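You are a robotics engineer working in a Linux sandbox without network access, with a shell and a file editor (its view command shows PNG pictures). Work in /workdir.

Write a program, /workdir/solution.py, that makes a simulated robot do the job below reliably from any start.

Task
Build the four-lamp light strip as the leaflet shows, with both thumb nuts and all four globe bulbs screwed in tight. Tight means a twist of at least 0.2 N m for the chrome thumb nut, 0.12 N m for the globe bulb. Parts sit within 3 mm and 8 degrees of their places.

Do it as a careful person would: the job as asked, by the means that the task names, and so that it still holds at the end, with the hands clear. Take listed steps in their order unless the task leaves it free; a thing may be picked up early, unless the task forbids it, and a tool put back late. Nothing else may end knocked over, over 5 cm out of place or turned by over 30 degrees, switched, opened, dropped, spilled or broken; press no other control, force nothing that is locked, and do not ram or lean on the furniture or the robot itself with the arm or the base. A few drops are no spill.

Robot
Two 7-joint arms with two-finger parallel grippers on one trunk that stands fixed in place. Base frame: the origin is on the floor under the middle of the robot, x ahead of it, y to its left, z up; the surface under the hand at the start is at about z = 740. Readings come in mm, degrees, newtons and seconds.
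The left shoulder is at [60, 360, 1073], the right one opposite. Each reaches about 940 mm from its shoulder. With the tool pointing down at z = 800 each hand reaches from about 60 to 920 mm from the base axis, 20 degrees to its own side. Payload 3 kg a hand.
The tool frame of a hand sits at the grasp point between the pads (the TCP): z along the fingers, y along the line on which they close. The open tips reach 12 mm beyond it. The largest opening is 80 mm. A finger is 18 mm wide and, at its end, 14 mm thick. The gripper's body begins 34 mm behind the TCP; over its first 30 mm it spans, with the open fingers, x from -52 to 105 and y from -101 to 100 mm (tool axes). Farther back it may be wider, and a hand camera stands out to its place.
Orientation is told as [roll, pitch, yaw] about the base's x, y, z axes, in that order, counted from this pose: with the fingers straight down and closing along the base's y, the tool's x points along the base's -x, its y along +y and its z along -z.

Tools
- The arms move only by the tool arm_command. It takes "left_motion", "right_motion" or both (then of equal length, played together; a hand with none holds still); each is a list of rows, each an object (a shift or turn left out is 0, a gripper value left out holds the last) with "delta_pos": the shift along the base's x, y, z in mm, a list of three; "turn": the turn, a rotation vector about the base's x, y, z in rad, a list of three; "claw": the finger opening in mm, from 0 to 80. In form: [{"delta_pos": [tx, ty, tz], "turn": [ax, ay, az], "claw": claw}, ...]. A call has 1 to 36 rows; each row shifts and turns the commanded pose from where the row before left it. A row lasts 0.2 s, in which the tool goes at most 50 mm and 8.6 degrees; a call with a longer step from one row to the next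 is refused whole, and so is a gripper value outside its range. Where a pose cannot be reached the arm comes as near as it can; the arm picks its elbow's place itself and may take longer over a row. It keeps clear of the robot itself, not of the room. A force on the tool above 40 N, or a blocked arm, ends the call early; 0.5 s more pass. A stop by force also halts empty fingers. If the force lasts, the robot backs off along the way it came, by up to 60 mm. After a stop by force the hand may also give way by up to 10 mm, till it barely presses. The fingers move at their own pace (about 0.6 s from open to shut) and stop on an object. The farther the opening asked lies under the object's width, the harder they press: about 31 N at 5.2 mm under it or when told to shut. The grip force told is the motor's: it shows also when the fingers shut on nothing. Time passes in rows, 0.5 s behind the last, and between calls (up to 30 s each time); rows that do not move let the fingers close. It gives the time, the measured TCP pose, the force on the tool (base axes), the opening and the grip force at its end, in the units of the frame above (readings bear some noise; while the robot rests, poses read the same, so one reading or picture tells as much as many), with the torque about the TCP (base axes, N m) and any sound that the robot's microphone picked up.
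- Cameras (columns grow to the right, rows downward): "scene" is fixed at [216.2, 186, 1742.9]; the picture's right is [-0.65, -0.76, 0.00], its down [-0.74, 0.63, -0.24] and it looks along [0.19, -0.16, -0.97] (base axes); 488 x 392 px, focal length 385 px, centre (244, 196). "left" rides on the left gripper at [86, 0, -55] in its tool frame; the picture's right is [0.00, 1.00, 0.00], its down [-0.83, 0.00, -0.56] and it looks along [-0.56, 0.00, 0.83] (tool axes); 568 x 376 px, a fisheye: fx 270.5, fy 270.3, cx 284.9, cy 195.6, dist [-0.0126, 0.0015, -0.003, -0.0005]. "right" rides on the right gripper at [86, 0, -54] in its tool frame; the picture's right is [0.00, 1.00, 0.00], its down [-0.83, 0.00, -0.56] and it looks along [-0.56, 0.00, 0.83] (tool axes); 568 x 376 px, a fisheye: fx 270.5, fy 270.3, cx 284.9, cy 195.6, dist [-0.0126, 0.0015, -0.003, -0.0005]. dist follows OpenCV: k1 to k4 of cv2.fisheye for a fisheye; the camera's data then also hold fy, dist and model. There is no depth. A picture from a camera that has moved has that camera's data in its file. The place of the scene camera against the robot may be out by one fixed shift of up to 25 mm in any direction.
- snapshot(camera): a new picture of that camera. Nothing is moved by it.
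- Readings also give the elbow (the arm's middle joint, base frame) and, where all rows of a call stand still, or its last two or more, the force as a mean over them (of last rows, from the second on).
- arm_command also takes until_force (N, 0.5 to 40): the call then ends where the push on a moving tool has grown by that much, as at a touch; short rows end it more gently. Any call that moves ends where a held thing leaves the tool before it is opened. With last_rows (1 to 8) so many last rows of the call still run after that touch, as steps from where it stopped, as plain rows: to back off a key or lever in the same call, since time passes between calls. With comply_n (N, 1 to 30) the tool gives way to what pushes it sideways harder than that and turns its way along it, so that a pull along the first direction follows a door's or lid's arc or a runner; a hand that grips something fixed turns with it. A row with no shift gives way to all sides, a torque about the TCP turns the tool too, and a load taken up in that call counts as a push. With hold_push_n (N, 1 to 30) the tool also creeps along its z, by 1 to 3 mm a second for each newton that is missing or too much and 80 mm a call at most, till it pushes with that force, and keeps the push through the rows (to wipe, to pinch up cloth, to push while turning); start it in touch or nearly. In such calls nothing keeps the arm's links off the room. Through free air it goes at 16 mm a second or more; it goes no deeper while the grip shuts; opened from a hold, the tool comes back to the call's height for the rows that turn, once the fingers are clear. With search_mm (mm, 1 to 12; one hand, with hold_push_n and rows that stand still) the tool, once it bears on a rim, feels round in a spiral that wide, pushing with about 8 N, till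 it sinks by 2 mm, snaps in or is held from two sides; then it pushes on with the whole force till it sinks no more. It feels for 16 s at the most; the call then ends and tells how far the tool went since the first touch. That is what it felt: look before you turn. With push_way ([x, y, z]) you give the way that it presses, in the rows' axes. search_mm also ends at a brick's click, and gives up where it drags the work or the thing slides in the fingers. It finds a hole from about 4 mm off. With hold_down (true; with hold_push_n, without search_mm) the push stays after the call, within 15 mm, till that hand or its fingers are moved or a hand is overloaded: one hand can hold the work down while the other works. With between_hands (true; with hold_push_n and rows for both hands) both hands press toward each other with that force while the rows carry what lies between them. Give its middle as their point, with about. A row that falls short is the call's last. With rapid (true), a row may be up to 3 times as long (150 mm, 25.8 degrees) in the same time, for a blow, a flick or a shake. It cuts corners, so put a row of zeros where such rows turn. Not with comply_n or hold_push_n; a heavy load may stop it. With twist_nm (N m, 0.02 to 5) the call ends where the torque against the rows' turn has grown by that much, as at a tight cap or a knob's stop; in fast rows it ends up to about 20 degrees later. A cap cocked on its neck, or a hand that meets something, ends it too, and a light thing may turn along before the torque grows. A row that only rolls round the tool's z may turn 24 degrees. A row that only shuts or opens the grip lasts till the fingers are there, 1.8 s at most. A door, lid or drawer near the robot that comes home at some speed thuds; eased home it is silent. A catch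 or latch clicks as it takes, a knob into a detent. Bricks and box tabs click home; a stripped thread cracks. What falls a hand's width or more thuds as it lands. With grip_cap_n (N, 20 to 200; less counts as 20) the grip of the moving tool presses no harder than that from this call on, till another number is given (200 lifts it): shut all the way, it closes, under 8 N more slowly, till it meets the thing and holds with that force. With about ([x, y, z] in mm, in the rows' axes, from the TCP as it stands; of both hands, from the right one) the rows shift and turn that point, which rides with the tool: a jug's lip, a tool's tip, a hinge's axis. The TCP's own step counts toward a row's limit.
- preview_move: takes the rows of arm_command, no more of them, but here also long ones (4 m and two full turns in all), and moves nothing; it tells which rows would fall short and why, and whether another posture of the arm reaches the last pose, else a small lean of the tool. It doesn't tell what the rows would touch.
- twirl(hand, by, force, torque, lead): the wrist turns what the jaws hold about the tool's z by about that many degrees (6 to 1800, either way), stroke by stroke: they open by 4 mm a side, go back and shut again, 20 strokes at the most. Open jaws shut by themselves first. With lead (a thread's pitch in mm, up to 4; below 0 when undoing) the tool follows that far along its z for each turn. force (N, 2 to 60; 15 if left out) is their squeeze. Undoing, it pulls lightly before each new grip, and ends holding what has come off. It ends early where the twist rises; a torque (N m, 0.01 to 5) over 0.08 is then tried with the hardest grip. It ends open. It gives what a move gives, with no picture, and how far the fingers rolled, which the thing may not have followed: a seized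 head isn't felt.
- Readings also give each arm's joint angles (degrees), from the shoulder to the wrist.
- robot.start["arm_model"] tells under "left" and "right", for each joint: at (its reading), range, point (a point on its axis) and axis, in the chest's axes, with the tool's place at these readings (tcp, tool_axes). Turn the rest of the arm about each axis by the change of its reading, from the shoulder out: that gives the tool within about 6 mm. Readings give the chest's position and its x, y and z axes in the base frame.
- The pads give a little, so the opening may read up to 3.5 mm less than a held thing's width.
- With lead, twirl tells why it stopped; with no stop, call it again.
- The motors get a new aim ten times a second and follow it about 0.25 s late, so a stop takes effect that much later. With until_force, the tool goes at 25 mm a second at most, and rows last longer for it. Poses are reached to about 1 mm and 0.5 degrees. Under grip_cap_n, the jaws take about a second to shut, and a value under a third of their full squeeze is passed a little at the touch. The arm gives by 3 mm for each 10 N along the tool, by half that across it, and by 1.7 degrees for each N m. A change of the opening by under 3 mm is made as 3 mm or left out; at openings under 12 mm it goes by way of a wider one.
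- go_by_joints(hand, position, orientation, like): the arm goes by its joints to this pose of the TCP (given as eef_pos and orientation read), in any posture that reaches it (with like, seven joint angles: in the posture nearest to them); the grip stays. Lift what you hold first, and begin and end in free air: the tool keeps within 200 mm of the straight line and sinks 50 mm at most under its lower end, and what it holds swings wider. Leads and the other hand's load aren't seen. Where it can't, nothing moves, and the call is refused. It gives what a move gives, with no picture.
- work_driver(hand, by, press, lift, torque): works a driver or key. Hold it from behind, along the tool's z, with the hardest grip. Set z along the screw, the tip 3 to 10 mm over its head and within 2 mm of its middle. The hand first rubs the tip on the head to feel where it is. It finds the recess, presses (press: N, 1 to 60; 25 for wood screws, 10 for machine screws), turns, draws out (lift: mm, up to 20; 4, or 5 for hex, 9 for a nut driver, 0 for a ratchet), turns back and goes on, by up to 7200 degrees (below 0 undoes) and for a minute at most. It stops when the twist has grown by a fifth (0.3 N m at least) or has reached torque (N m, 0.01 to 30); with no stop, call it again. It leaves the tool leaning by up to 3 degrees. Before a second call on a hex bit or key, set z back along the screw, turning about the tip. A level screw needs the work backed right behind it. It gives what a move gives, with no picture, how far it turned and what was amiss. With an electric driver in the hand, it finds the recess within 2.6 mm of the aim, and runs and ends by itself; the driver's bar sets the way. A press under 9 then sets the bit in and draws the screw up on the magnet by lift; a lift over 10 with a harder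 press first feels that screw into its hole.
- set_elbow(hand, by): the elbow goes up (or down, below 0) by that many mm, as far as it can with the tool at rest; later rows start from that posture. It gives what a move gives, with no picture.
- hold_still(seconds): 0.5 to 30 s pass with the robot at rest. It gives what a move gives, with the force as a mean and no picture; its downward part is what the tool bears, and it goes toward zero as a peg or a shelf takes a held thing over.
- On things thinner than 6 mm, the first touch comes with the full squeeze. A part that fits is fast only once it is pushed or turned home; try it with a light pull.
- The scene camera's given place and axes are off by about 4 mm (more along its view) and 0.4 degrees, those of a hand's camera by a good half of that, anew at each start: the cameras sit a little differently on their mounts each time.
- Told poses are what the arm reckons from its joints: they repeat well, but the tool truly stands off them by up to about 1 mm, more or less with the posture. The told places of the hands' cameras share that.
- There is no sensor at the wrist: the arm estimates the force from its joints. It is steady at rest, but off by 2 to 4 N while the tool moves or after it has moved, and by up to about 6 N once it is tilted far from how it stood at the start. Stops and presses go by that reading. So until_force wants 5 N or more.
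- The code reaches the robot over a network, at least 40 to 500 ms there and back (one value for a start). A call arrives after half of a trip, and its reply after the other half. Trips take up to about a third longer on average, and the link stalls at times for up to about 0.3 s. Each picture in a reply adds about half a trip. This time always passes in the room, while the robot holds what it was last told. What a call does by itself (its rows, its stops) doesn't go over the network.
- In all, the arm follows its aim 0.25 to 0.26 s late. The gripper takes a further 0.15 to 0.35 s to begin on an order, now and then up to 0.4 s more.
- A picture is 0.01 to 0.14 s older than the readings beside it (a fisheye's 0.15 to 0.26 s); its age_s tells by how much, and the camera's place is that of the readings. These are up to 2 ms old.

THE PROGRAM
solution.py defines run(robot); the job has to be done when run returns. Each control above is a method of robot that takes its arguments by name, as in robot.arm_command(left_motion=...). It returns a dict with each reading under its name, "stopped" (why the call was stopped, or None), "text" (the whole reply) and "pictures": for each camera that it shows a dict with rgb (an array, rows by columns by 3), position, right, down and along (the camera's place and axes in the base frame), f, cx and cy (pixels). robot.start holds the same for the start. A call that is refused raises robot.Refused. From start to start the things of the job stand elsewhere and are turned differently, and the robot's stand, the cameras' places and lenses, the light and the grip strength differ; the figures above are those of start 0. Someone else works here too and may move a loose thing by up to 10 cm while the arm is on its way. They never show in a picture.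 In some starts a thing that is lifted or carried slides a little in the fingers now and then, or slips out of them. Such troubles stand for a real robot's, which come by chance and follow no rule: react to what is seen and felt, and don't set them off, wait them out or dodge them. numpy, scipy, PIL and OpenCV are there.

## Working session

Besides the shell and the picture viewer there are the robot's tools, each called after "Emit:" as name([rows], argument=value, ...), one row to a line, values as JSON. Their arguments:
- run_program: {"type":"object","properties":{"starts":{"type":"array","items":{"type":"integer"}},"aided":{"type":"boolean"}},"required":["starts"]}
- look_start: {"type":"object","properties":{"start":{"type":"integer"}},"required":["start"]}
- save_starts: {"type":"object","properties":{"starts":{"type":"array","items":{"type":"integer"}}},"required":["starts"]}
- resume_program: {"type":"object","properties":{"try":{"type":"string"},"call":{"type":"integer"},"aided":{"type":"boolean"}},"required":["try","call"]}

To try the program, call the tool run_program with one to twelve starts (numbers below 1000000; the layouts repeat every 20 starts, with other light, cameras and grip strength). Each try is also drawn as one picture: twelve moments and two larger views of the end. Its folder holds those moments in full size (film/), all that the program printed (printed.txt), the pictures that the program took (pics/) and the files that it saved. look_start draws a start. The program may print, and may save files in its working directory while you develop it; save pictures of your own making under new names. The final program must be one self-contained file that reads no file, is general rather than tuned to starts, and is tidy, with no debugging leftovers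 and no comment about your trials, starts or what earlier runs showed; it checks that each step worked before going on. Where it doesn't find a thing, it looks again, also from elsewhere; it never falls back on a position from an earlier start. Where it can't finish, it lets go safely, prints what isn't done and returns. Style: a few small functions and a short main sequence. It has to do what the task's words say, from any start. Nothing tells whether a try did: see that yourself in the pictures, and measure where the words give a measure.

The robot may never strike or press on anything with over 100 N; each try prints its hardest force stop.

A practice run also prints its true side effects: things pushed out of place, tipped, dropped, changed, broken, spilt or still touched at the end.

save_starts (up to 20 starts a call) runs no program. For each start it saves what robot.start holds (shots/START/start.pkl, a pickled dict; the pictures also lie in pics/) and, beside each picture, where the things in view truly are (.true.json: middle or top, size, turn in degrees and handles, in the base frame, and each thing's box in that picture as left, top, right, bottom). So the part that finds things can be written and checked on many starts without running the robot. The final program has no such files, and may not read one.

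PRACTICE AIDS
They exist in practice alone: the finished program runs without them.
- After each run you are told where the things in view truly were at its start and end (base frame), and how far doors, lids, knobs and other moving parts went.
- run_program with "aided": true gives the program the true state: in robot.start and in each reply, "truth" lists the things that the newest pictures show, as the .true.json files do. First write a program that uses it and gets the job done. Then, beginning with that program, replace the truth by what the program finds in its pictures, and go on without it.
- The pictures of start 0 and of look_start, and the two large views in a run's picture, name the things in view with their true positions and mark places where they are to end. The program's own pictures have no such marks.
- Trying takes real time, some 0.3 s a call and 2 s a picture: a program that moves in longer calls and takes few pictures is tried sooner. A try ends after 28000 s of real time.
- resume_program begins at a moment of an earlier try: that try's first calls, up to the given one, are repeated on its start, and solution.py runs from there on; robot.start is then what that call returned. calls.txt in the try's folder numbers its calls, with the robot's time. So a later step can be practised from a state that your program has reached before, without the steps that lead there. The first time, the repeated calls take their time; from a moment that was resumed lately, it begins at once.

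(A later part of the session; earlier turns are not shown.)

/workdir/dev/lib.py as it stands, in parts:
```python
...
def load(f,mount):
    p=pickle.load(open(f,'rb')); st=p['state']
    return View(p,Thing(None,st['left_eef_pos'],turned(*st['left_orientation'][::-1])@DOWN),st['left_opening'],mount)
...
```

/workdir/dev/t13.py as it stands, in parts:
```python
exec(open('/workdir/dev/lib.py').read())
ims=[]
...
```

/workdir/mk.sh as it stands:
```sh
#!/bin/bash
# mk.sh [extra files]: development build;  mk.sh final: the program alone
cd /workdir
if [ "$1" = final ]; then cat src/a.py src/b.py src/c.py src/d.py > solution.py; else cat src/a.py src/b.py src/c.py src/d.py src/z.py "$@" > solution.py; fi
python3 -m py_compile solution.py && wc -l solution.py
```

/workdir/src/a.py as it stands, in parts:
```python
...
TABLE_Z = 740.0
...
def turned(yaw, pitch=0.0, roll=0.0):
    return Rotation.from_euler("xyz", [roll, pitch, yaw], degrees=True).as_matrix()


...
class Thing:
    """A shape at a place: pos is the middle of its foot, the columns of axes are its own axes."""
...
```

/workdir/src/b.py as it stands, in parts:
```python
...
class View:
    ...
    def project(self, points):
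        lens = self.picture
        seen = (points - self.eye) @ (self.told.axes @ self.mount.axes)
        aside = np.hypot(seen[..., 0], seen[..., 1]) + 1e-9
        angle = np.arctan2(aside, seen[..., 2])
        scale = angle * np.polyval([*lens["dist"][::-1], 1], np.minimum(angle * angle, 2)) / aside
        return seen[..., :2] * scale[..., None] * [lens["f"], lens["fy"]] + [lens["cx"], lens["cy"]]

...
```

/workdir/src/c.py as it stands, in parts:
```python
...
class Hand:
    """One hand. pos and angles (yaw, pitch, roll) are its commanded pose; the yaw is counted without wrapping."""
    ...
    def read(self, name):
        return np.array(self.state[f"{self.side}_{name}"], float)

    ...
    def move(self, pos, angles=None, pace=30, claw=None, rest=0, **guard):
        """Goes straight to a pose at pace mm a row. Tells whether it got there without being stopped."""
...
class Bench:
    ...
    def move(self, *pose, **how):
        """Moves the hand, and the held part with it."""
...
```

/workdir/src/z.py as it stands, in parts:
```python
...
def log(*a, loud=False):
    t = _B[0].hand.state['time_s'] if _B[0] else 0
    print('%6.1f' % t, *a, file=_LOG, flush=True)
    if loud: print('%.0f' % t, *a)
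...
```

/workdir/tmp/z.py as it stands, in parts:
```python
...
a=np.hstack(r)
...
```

View /workdir/m.png

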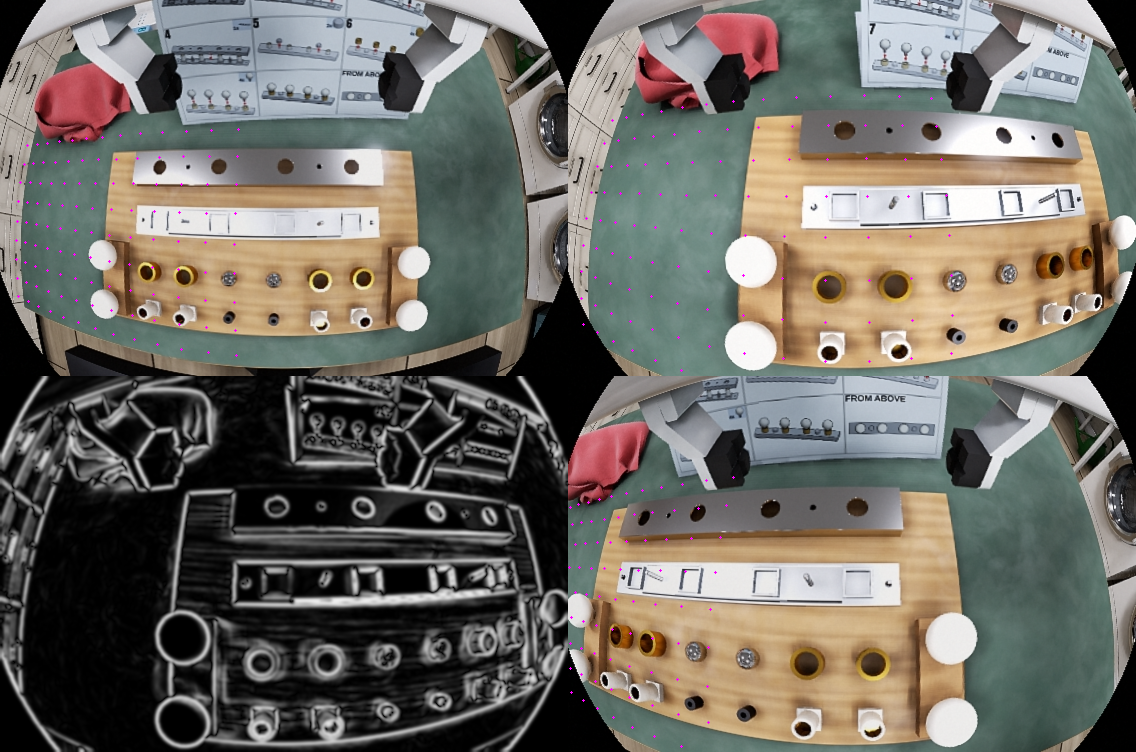

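```bash
cd /workdir; cat > dev/e_reach.py <<'E'
def run(robot):
    f = open('log2.txt', 'w')
    Hand(robot, "right").move([400, -420, TABLE_Z + 310])
    h = Hand(robot, 'left')
    h.move([400, 50, 880], [-150, 0, 0])
    first = True
    def prev(pos, ang):
        nonlocal first
        top = np.array([pos[0], pos[1], 880.0]); ang = np.array(ang, float)
        rows = h.rows(top, np.array([ang[0], 0, 0]), 1000)
        p0, a0 = h.pos, h.angles
        # across upright, then tilt, then down
        def seg(p1, a1, p2, a2, n):
            A = [turned(*a) for a in np.linspace(a1, a2, n + 1)]
            return [{"delta_pos": ((p2 - p1) / n).tolist(), "turn": Rotation.from_matrix(b @ a.T).as_rotvec().tolist()} for a, b in zip(A, A[1:])]
        up = np.array([ang[0], 0, 0])
        rows = seg(p0, a0, top, up, 4) + seg(top, up, top, ang, 4) + seg(top, ang, np.array(pos, float), ang, 2)
        r = robot.preview_move(left_motion=rows)
        if first: print({k: v for k, v in r.items() if k != 'pictures'}, file=f); first = False
        return r['text']
    for pos in [(x, y, 757) for y in (470, 520) for x in (400, 480, 560)] + [(485, y, 840) for y in (-107, -2, 103, 208)]:
        for yaw in (-90, -130, -160, -180, -200, -230, -265):
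            t = prev(pos, [yaw, 70, 0])
            print(pos, yaw, t.replace('\n', ' | ')[:330], file=f, flush=True)
E
./mk.sh dev/e_reach.py
```

```text
1046 solution.py
```

Emit:
run_program(starts=[17], aided=true)

```text
start 17: the program ran to its end; ended at 19 s after 72 calls; force stops 0; side effects: none; picture: runs/023_start17/film.png
truly, at the start (base frame, mm): porcelain lampholder middle [333.0, 220.0, 775.0], turned -90.0 degrees; brass lamp sleeve middle [397.0, 222.0, 764.0], turned -90.0 degrees; porcelain lampholder middle [333.0, 155.0, 775.0], turned -90.0 degrees; brass lamp sleeve middle [397.0, 155.0, 764.0], turned -90.0 degrees; porcelain lampholder middle [333.0, -55.0, 775.0], turned -90.0 degrees; brass lamp sleeve middle [397.0, -55.0, 764.0], turned -90.0 degrees; porcelain lampholder middle [333.0, -120.0, 775.0], turned -90.0 degrees; brass lamp sleeve middle [397.0, -122.0, 764.0], turned -90.0 degrees; black spacer middle [333.0, 85.0, 762.0], turned -90.0 degrees; black spacer middle [333.0, 15.0, 762.0], turned -90.0 degrees; chrome lamp cover middle [573.0, 50.0, 762.0], turned -90.0 degrees; chrome thumb nut middle [397.0, 85.0, 761.0], turned -90.0 degrees; chrome thumb nut middle [397.0, 15.0, 761.0], turned -90.0 degrees; globe bulb middle [335.0, 295.0, 789.0], turned -90.0 degrees; globe bulb middle [419.0, 295.0, 789.0], turned -90.0 degrees; globe bulb middle [335.0, -195.0, 789.0], turned -90.0 degrees
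truly, at the end (base frame, mm): porcelain lampholder middle [333.0, 220.0, 775.0], turned -90.0 degrees; brass lamp sleeve middle [397.0, 222.0, 764.0], turned -90.0 degrees; porcelain lampholder middle [333.0, 155.0, 775.0], turned -90.0 degrees; brass lamp sleeve middle [397.0, 155.0, 764.0], turned -90.0 degrees; porcelain lampholder middle [333.0, -55.0, 775.0], turned -90.0 degrees; brass lamp sleeve middle [397.0, -55.0, 764.0], turned -90.0 degrees; porcelain lampholder middle [333.0, -120.0, 775.0], turned -90.0 degrees; brass lamp sleeve middle [397.0, -122.0, 764.0], turned -90.0 degrees; black spacer middle [333.0, 85.0, 762.0], turned -90.0 degrees; black spacer middle [333.0, 15.0, 762.0], turned -90.0 degrees; chrome lamp cover middle [573.0, 50.0, 762.0], turned -90.0 degrees; chrome thumb nut middle [397.0, 85.0, 761.0], turned -90.0 degrees; chrome thumb nut middle [397.0, 15.0, 761.0], turned -90.0 degrees; globe bulb middle [335.0, 295.0, 789.0], turned -90.0 degrees; globe bulb middle [419.0, 295.0, 789.0], turned -90.0 degrees; globe bulb middle [335.0, -195.0, 789.0], turned -90.0 degrees
```

```bash
cd /workdir; head -1 runs/023_start17/log2.txt | cut -c1-1500; tail -n +2 runs/023_start17/log2.txt | cut -c1-330
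```

```text
{'stopped': None, 'text': 'every row is in reach', 'every row is in reach': '', 'truth': [{'name': 'porcelain lampholder', 'centre': [333.0, 220.0, 775.0], 'size': [26.0, 26.0, 46.0], 'yaw': -90.0, 'tilt': 0, 'foot_top_z': [752.0, 798.0]}, {'name': 'brass lamp sleeve', 'centre': [397.0, 222.0, 764.0], 'size': [34.0, 34.0, 24.0], 'yaw': -90.0, 'tilt': 0, 'foot_top_z': [752.0, 775.0]}, {'name': 'porcelain lampholder', 'centre': [333.0, 155.0, 775.0], 'size': [26.0, 26.0, 46.0], 'yaw': -90.0, 'tilt': 0, 'foot_top_z': [752.0, 798.0]}, {'name': 'brass lamp sleeve', 'centre': [397.0, 155.0, 764.0], 'size': [34.0, 34.0, 24.0], 'yaw': -90.0, 'tilt': 0, 'foot_top_z': [752.0, 775.0]}, {'name': 'porcelain lampholder', 'centre': [333.0, -55.0, 775.0], 'size': [26.0, 26.0, 46.0], 'yaw': -90.0, 'tilt': 0, 'foot_top_z': [752.0, 798.0]}, {'name': 'brass lamp sleeve', 'centre': [397.0, -55.0, 764.0], 'size': [34.0, 34.0, 24.0], 'yaw': -90.0, 'tilt': 0, 'foot_top_z': [752.0, 775.0]}, {'name': 'porcelain lampholder', 'centre': [333.0, -120.0, 775.0], 'size': [26.0, 26.0, 46.0], 'yaw': -90.0, 'tilt': 0, 'foot_top_z': [752.0, 798.0]}, {'name': 'brass lamp sleeve', 'centre': [397.0, -122.0, 764.0], 'size': [34.0, 34.0, 24.0], 'yaw': -90.0, 'tilt': 0, 'foot_top_z': [752.0, 775.0]}, {'name': 'black spacer', 'centre': [333.0, 85.0, 762.0], 'size': [16.0, 16.0, 20.0], 'yaw': -90.0, 'tilt': 0, 'foot_top_z': [752.0, 772.0]}, {'name': 'black spacer', 'centre': [333.0, 15.0, 762.0], 'size': [16.0, 16.0, 2
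(400, 470, 757) -90 every row is in reach
(400, 470, 757) -130 every row is in reach
(400, 470, 757) -160 left hand would fall short: row 7, 8, 9, 10 (row 7: the arm would meet the robot's body; short by 0.0 mm and 6.0 degrees; no clear posture reaches the last pose from here; it does with the tool turned by [5.0, 2.0, 14.0] degrees about the base axes)
(400, 470, 757) -180 left hand would fall short: row 6, 7, 8, 9, 10 (row 6: the arm would meet the robot's body; short by 1.0 mm and 6.0 degrees; another posture of the arm reaches the last pose)
(400, 470, 757) -200 left hand would fall short: row 6, 7, 8, 9, 10 (row 6: the arm would meet the robot's body; short by 0.0 mm and 8.0 degrees; another posture of the arm reaches the last pose)
(400, 470, 757) -230 left hand would fall short: row 6, 7, 8, 9, 10 (row 6: joint 2, 7 at its end (1 is at the shoulder); short by 1.0 mm and 11.0 degrees; another posture of the arm reaches the last pose)
(400, 470, 757) -265 left hand would fall short: row 4, 5, 6, 7, 8, 9, 10 (row 4: joint 7 at its end (1 is at the shoulder); short by 49.0 mm and 13.0 degrees; another posture of the arm reaches the last pose)
(480, 470, 757) -90 every row is in reach
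(480, 470, 757) -130 every row is in reach
(480, 470, 757) -160 left hand would fall short: row 8, 9, 10 (row 8: joint 5 at its end (1 is at the shoulder); short by 1.0 mm and 12.0 degrees; another posture of the arm reaches the last pose)
(480, 470, 757) -180 left hand would fall short: row 8, 9, 10 (row 8: joint 2, 5 at its end (1 is at the shoulder); short by 1.0 mm and 6.0 degrees; another posture of the arm reaches the last pose)
(480, 470, 757) -200 left hand would fall short: row 10 (row 10: joint 2, 5 at its end (1 is at the shoulder); short by 28.0 mm and 0.0 degrees; another posture of the arm reaches the last pose)
(480, 470, 757) -230 left hand would fall short: row 7, 8, 9, 10 (row 7: joint 2, 7 at its end (1 is at the shoulder); short by 2.0 mm and 19.0 degrees; another posture of the arm reaches the last pose)
(480, 470, 757) -265 left hand would fall short: row 4, 5, 6, 7, 8, 9, 10 (row 4: joint 7 at its end (1 is at the shoulder); short by 49.0 mm and 13.0 degrees; another posture of the arm reaches the last pose)
(560, 470, 757) -90 every row is in reach
(560, 470, 757) -130 every row is in reach
(560, 470, 757) -160 left hand would fall short: row 8, 9, 10 (row 8: joint 5 at its end (1 is at the shoulder); short by 0.0 mm and 7.0 degrees; another posture of the arm reaches the last pose)
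(560, 470, 757) -180 left hand would fall short: row 8, 9, 10 (row 8: joint 2, 5 at its end (1 is at the shoulder); short by 1.0 mm and 5.0 degrees; another posture of the arm reaches the last pose)
(560, 470, 757) -200 left hand would fall short: row 10 (row 10: joint 2, 5 at its end (1 is at the shoulder); short by 52.0 mm and 0.0 degrees; another posture of the arm reaches the last pose)
(560, 470, 757) -230 left hand would fall short: row 7, 8, 9, 10 (row 7: joint 2, 7 at its end (1 is at the shoulder); short by 2.0 mm and 15.0 degrees; another posture of the arm reaches the last pose)
(560, 470, 757) -265 left hand would fall short: row 4, 5, 6, 7, 8, 9, 10 (row 4: joint 7 at its end (1 is at the shoulder); short by 54.0 mm and 14.0 degrees; another posture of the arm reaches the last pose)
(400, 520, 757) -90 every row is in reach
(400, 520, 757) -130 every row is in reach
(400, 520, 757) -160 left hand would fall short: row 6, 7, 8, 9, 10 (row 6: joint 4 at its end (1 is at the shoulder); short by 1.0 mm and 8.0 degrees; another posture of the arm reaches the last pose)
(400, 520, 757) -180 left hand would fall short: row 6, 7, 8, 9, 10 (row 6: the arm would meet the robot's body; short by 0.0 mm and 4.0 degrees; another posture of the arm reaches the last pose)
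(400, 520, 757) -200 left hand would fall short: row 6, 7, 8, 9, 10 (row 6: the arm would meet the robot's body; short by 0.0 mm and 7.0 degrees; another posture of the arm reaches the last pose)
(400, 520, 757) -230 left hand would fall short: row 5, 6, 7, 8, 9, 10 (row 5: joint 2, 7 at its end (1 is at the shoulder); short by 1.0 mm and 5.0 degrees; another posture of the arm reaches the last pose)
(400, 520, 757) -265 left hand would fall short: row 4, 5, 6, 7, 8, 9, 10 (row 4: joint 7 at its end (1 is at the shoulder); short by 73.0 mm and 18.0 degrees; another posture of the arm reaches the last pose)
(480, 520, 757) -90 every row is in reach
(480, 520, 757) -130 every row is in reach
(480, 520, 757) -160 left hand would fall short: row 8, 9, 10 (row 8: joint 5 at its end (1 is at the shoulder); short by 2.0 mm and 12.0 degrees; another posture of the arm reaches the last pose)
(480, 520, 757) -180 left hand would fall short: row 9, 10 (row 9: joint 2, 5 at its end (1 is at the shoulder); short by 58.0 mm and 1.0 degrees; another posture of the arm reaches the last pose)
(480, 520, 757) -200 every row is in reach
(480, 520, 757) -230 left hand would fall short: row 6, 7, 8, 9, 10 (row 6: joint 2, 7 at its end (1 is at the shoulder); short by 2.0 mm and 13.0 degrees; another posture of the arm reaches the last pose)
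(480, 520, 757) -265 left hand would fall short: row 4, 5, 6, 7, 8, 9, 10 (row 4: joint 2, 7 at its end (1 is at the shoulder); short by 70.0 mm and 16.0 degrees; another posture of the arm reaches the last pose)
(560, 520, 757) -90 every row is in reach
(560, 520, 757) -130 every row is in reach
(560, 520, 757) -160 left hand would fall short: row 8, 9, 10 (row 8: joint 5 at its end (1 is at the shoulder); short by 0.0 mm and 10.0 degrees; another posture of the arm reaches the last pose)
(560, 520, 757) -180 left hand would fall short: row 9, 10 (row 9: joint 2, 5 at its end (1 is at the shoulder); short by 59.0 mm and 3.0 degrees; another posture of the arm reaches the last pose)
(560, 520, 757) -200 left hand would fall short: row 10 (row 10: joint 2, 5 at its end (1 is at the shoulder); short by 19.0 mm and 0.0 degrees; another posture of the arm reaches the last pose)
(560, 520, 757) -230 left hand would fall short: row 6, 7, 8, 9, 10 (row 6: joint 2, 7 at its end (1 is at the shoulder); short by 2.0 mm and 9.0 degrees; another posture of the arm reaches the last pose)
(560, 520, 757) -265 left hand would fall short: row 4, 5, 6, 7, 8, 9, 10 (row 4: joint 7 at its end (1 is at the shoulder); short by 74.0 mm and 17.0 degrees; another posture of the arm reaches the last pose)
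(485, -107, 840) -90 left hand would fall short: row 8, 9, 10 (row 8: the arm is stretched; short by 2.0 mm and 7.0 degrees; no clear posture reaches the last pose from here; it does with the tool turned by [0.0, -10.0, -28.0] degrees about the base axes)
(485, -107, 840) -130 every row is in reach
(485, -107, 840) -160 every row is in reach
(485, -107, 840) -180 every row is in reach
(485, -107, 840) -200 every row is in reach
(485, -107, 840) -230 left hand would fall short: row 8, 9, 10 (row 8: joint 2, 5 at its end (1 is at the shoulder); short by 1.0 mm and 6.0 degrees; no clear posture reaches the last pose from here; it does with the tool turned by [3.0, -4.0, 14.0] degrees about the base axes)
(485, -107, 840) -265 every row is in reach
(485, -2, 840) -90 every row is in reach
(485, -2, 840) -130 every row is in reach
(485, -2, 840) -160 every row is in reach
(485, -2, 840) -180 every row is in reach
(485, -2, 840) -200 every row is in reach
(485, -2, 840) -230 left hand would fall short: row 8, 9, 10 (row 8: joint 2, 5 at its end (1 is at the shoulder); short by 1.0 mm and 6.0 degrees; another posture of the arm reaches the last pose)
(485, -2, 840) -265 every row is in reach
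(485, 103, 840) -90 every row is in reach
(485, 103, 840) -130 every row is in reach
(485, 103, 840) -160 every row is in reach
(485, 103, 840) -180 every row is in reach
(485, 103, 840) -200 every row is in reach
(485, 103, 840) -230 left hand would fall short: row 9, 10 (row 9: joint 2, 5 at its end (1 is at the shoulder); short by 19.0 mm and 2.0 degrees; another posture of the arm reaches the last pose)
(485, 103, 840) -265 left hand would fall short: row 8, 9, 10 (row 8: joint 2, 7 at its end (1 is at the shoulder); short by 2.0 mm and 15.0 degrees; another posture of the arm reaches the last pose)
(485, 208, 840) -90 every row is in reach
(485, 208, 840) -130 every row is in reach
(485, 208, 840) -160 every row is in reach
(485, 208, 840) -180 every row is in reach
(485, 208, 840) -200 left hand would fall short: row 8, 9, 10 (row 8: joint 5 at its end (1 is at the shoulder); short by 1.0 mm and 12.0 degrees; no clear posture reaches the last pose from here; it does with the tool turned by [5.0, -2.0, 14.0] degrees about the base axes)
(485, 208, 840) -230 every row is in reach
(485, 208, 840) -265 left hand would fall short: row 7, 8, 9, 10 (row 7: joint 2, 7 at its end (1 is at the shoulder); short by 2.0 mm and 20.0 degrees; another posture of the arm reaches the last pose)
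```

```bash
cd /workdir; grep -l "out of reach" runs/*/log.txt; for f in runs/*/log.txt; do grep -B3 -A7 -H "left the tool" $f | grep -E "hold|left the tool|FOUND" | cut -c1-190; done; python3 - <<'E'
import pickle,glob,numpy as np
f=glob.glob('shots/*/start.pkl')[0]
s=pickle.load(open(f,'rb'))
m=s['arm_model']['left']
print(m if not isinstance(m,dict) else {k:v for k,v in m.items()})
E
```

```text
runs/022_start17/log.txt
runs/021_start4/log.txt- 509.0   hold 58.0 [-0.2  -0.03 14.8 ]
runs/021_start4/log.txt: 511.3   reply [574.2  46.9 831.8] 44.3 stopped in row 7 (left hand): the held thing left the tool; the commanded pose is now the measured one
runs/021_start4/log.txt- 523.2 FOUND AGAIN cover [574.44  46.01 751.5 ] yaw 89.98 tilt 0.0 TRUE [575.0, 47.0, 762.0] foot 752.0 yaw -90.0 tilt 0
runs/022_start17/log.txt- 685.2   hold 32.1 [ 0.66  0.03 20.73]
runs/022_start17/log.txt: 688.0   reply [397.1 -55.9 838.2] 0.0 stopped in row 7 (left hand): the held thing left the tool; the commanded pose is now the measured one
runs/022_start17/log.txt- 698.1 FOUND AGAIN sleeve [359.33 -43.82 766.38] yaw 40.87 tilt 89.5 TRUE [370.0, -47.0, 768.0] foot 745.0 yaw -108.0 tilt 90
{'at': [4.67, -6.17, 5.43, 138.25, 0.78, 47.87, 9.52], 'range': [[-164.0, 164.0], [-99.0, 99.0], [-164.0, 164.0], [6.0, 174.0], [-164.0, 164.0], [-33.0, 179.0], [-209.0, 119.0]], 'point': [[60.0, 360.0, 0.0], [60.0, 360.0, 0.0], [26.2, 362.8, 314.2], [106.9, 348.3, 323.0], [442.2, 290.8, 126.7], [442.2, 290.8, 126.7], [529.0, 276.2, 19.7]], 'axis': [[0.0, 0.0, -1.0], [0.0815, 0.9967, 0.0], [0.107, -0.0088, -0.9942], [0.1749, 0.9845, 0.0102], [-0.7316, 0.123, 0.6706], [0.1659, 0.9861, 0.0001], [-0.0003, 0.0, 1.0]], 'slides': [False, False, False, False, False, False, False], 'tcp': [529.1, 276.2, -80.3], 'tool_axes':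 [[-1.0, 0.0005, -0.0003], [0.0005, 1.0, 0.0], [0.0003, 0.0, -1.0]]}
```

```bash
cd /workdir; for s in 0 1 15; do echo == $s; grep -E "twirl|nip|TIGHT|crack|sound|reply" runs/022_start$s/log.txt | cut -c1-330; python3 - <<E
import re
n=0;out=[]
for l in open('runs/022_start$s/log.txt'):
    if ' seat ' in l: n+=1
    if 'DONE' in l: out.append((l.split()[2][:4],n)); n=0
print(out)
E
done; grep -il crack runs/022*/*.txt
```

```text
== 0
 405.2   twirl (1170.0, False) [484.3 -54.7 797.2] [-0.5  0.6 88.8] [-271.2    0.6   -0.5] fingers rolled: 1170.0 | strokes: 7
 492.1   twirl (985.0, True) [484.3 -55.2 795.4] [  -0.1    0.1 -105.4] [-105.4    0.1   -0.1] fingers rolled: 985.0 | strokes: 9 | stopped: the twist at the wrist rose to the torque asked for
 510.3   nip True
 512.5 TIGHT real 371s
 600.1   twirl (1160.0, False) [484.3 154.7 796.9] [ 0.  -0.3 99.4] [-260.6   -0.3    0. ] fingers rolled: 1160.0 | strokes: 7
 678.5   twirl (1007.0, True) [484.1 155.  795.2] [  -0.3    0.6 -132.9] [-132.9    0.6   -0.3] fingers rolled: 1007.0 | strokes: 8 | stopped: the twist at the wrist rose to the torque asked for
 697.4   nip True
 699.6 TIGHT real 353s
 927.9   twirl (1078.0, True) [484.7  -1.9 834.3] [  -0.9   -0.1 -132.2] [-132.2   -0.1   -0.9] fingers rolled: 1078.0 | strokes: 8 | stopped: the twist at the wrist rose to the torque asked for
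 930.9 TIGHT real 140s
1037.3   twirl (1068.0, True) [484.6 102.3 833.5] [  -1.     0.  -133.4] [-133.4   -0.    -1. ] fingers rolled: 1068.0 | strokes: 8 | stopped: the twist at the wrist rose to the torque asked for
1040.3 TIGHT real 129s
1147.0   twirl (1078.0, True) [ 482.8 -107.5  833.2] [   0.8    0.8 -131.9] [-131.9    0.8    0.8] fingers rolled: 1078.0 | strokes: 8 | stopped: the twist at the wrist rose to the torque asked for
1150.0 TIGHT real 127s
1259.3   twirl (1059.0, True) [484.2 208.8 838.8] [   1.2    0.5 -132.4] [-132.4    0.5    1.2] fingers rolled: 1059.0 | strokes: 8 | stopped: the twist at the wrist rose to the torque asked for
1262.2 TIGHT real 133s
[('lamp', 2), ('lamp', 1), ('lamp', 1), ('lamp', 1), ('spac', 1), ('spac', 1), ('cove', 1), ('thum', 1), ('thum', 1), ('slee', 1), ('slee', 1), ('slee', 1), ('slee', 1), ('bulb', 1), ('bulb', 1), ('bulb', 1), ('bulb', 1)]
== 1
 425.1   twirl (1170.0, False) [485.7 -54.7 797. ] [-0.8  0.6 89.6] [-270.4    0.6   -0.8] fingers rolled: 1170.0 | strokes: 7
 503.8   twirl (985.0, True) [484.5 -55.4 794.8] [ -0.1   0.1 -91.2] [-91.2   0.1  -0.1] fingers rolled: 985.0 | strokes: 8 | stopped: the twist at the wrist rose to the torque asked for
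 526.5   nip True
 529.0 TIGHT real 379s
 621.1   twirl (1160.0, False) [485.2 155.1 796.5] [ 0.  -0.3 99.4] [-260.6   -0.3   -0. ] fingers rolled: 1160.0 | strokes: 7
 700.2   twirl (1014.0, True) [485.  155.1 795.8] [  -0.4    0.6 -140.2] [-140.2    0.6   -0.4] fingers rolled: 1014.0 | strokes: 8 | stopped: the twist at the wrist rose to the torque asked for
 723.7   nip True
 726.2 TIGHT real 391s
1015.7   twirl (1077.0, True) [484.7  -2.5 832.9] [  -0.3    1.  -131.7] [-131.7    1.    -0.3] fingers rolled: 1077.0 | strokes: 8 | stopped: the twist at the wrist rose to the torque asked for
1019.2 TIGHT real 131s
1130.0   twirl (1067.0, True) [485.2 101.5 832.6] [  -0.4    1.2 -132.8] [-132.8    1.2   -0.4] fingers rolled: 1067.0 | strokes: 8 | stopped: the twist at the wrist rose to the torque asked for
1133.5 TIGHT real 149s
1244.7   twirl (1077.0, True) [ 485.  -107.2  831.4] [  -0.1   -0.5 -134.2] [-134.2   -0.5   -0.1] fingers rolled: 1077.0 | strokes: 8 | stopped: the twist at the wrist rose to the torque asked for
1248.3 TIGHT real 139s
1362.0   twirl (1042.0, True) [487.5 208.4 835.6] [  -0.5   -0.3 -129.1] [-129.1   -0.3   -0.5] fingers rolled: 1042.0 | strokes: 8 | stopped: the twist at the wrist rose to the torque asked for
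1365.4 TIGHT real 150s
[('lamp', 1), ('lamp', 1), ('lamp', 1), ('lamp', 1), ('spac', 1), ('spac', 1), ('cove', 2), ('thum', 1), ('thum', 1), ('slee', 1), ('slee', 1), ('slee', 1), ('slee', 1), ('bulb', 1), ('bulb', 1), ('bulb', 1), ('bulb', 1)]
== 15
 399.7   twirl (991.0, False) [484.6 -54.5 796.2] [ 0.2 -0.5 89.5] [-270.5   -0.5    0.2] fingers rolled: 991.0 | strokes: 7
 474.0   twirl (1110.0, False) [484.2 -54.8 793.8] [-0.8 -0.2 89.8] [-270.2   -0.2   -0.8] fingers rolled: 1110.0 | strokes: 7
 497.3   twirl (96.0, True) [484.4 -54.7 794.1] [   0.     0.2 -100.1] [-100.1    0.2    0. ] fingers rolled: 96.0 | strokes: 3 | stopped: the twist at the wrist rose to the torque asked for
 515.7   nip True
 517.9 TIGHT real 393s
 605.2   twirl (1160.0, False) [484.5 155.1 795.9] [-0.2  0.4 98.9] [-261.1    0.4   -0.2] fingers rolled: 1160.0 | strokes: 7
 685.3   twirl (1008.0, True) [484.2 155.  793.6] [   0.    -0.5 -136.2] [-136.2   -0.5    0. ] fingers rolled: 1008.0 | strokes: 8 | stopped: the twist at the wrist rose to the torque asked for
 704.0   nip True
 706.2 TIGHT real 351s
 937.5   twirl (1077.0, True) [483.4  -3.  832.3] [  -1.1   -0.4 -131.2] [-131.2   -0.4   -1.1] fingers rolled: 1077.0 | strokes: 8 | stopped: the twist at the wrist rose to the torque asked for
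 940.5 TIGHT real 145s
1050.3   twirl (1067.0, True) [484.8 102.5 833.4] [  -0.2   -0.1 -132.7] [-132.7   -0.1   -0.2] fingers rolled: 1067.0 | strokes: 8 | stopped: the twist at the wrist rose to the torque asked for
1053.2 TIGHT real 131s
1161.3   twirl (1077.0, True) [ 486.5 -108.   836.3] [  -2.2   -0.9 -133.7] [-133.7   -0.9   -2.2] fingers rolled: 1077.0 | strokes: 8 | stopped: the twist at the wrist rose to the torque asked for
1164.3 TIGHT real 138s
1274.2   twirl (1042.0, True) [485.7 207.4 832.4] [   0.2   -0.5 -129.7] [-129.7   -0.5    0.2] fingers rolled: 1042.0 | strokes: 8 | stopped: the twist at the wrist rose to the torque asked for
1277.2 TIGHT real 133s
[('lamp', 1), ('lamp', 1), ('lamp', 1), ('lamp', 1), ('spac', 1), ('spac', 1), ('cove', 1), ('thum', 1), ('thum', 1), ('slee', 1), ('slee', 1), ('slee', 1), ('slee', 1), ('bulb', 1), ('bulb', 1), ('bulb', 1), ('bulb', 1)]
```

```bash
cd /workdir; cat > dev/t14.py <<'E'
exec(open('/workdir/dev/lib.py').read())
import re
seen={}
for d in sorted(glob.glob('runs/01[01]_start*')+glob.glob('runs/02*_start*')):
    if glob.glob(d+'/v001.pkl'): seen[int(d.split('start')[1])]=d
ims=[]
for s,d in sorted(seen.items()):
    p=pickle.load(open(d+'/v001.pkl','rb')); v=load(d+'/v001.pkl',Thing(None,np.zeros(3)))
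    g=np.stack(np.meshgrid(np.arange(800,150,-2.),np.arange(800,150,-2.),indexing='ij'),-1); P=np.concatenate([g,np.full(g.shape[:2]+(1,),740.)],-1)
    u=v.project(P).astype(np.float32); im=cv2.remap(p['rgb'],u[...,0],u[...,1],cv2.INTER_LINEAR)[...,::-1].copy()
    for x in range(200,800,100):
        for y in range(200,800,100): cv2.circle(im,((800-y)//2,(800-x)//2),2,(255,0,255),-1)
    cv2.putText(im,str(s),(5,20),0,.7,(0,255,255),2); ims.append(im)
while len(ims)%6: ims.append(ims[0]*0)
cv2.imwrite('m.png',np.vstack([np.hstack(ims[i:i+6]) for i in range(0,len(ims),6)])); print(seen.keys())
E
python3 dev/t14.py
```

```text
dict_keys([0, 1, 4, 5, 15, 17])
```

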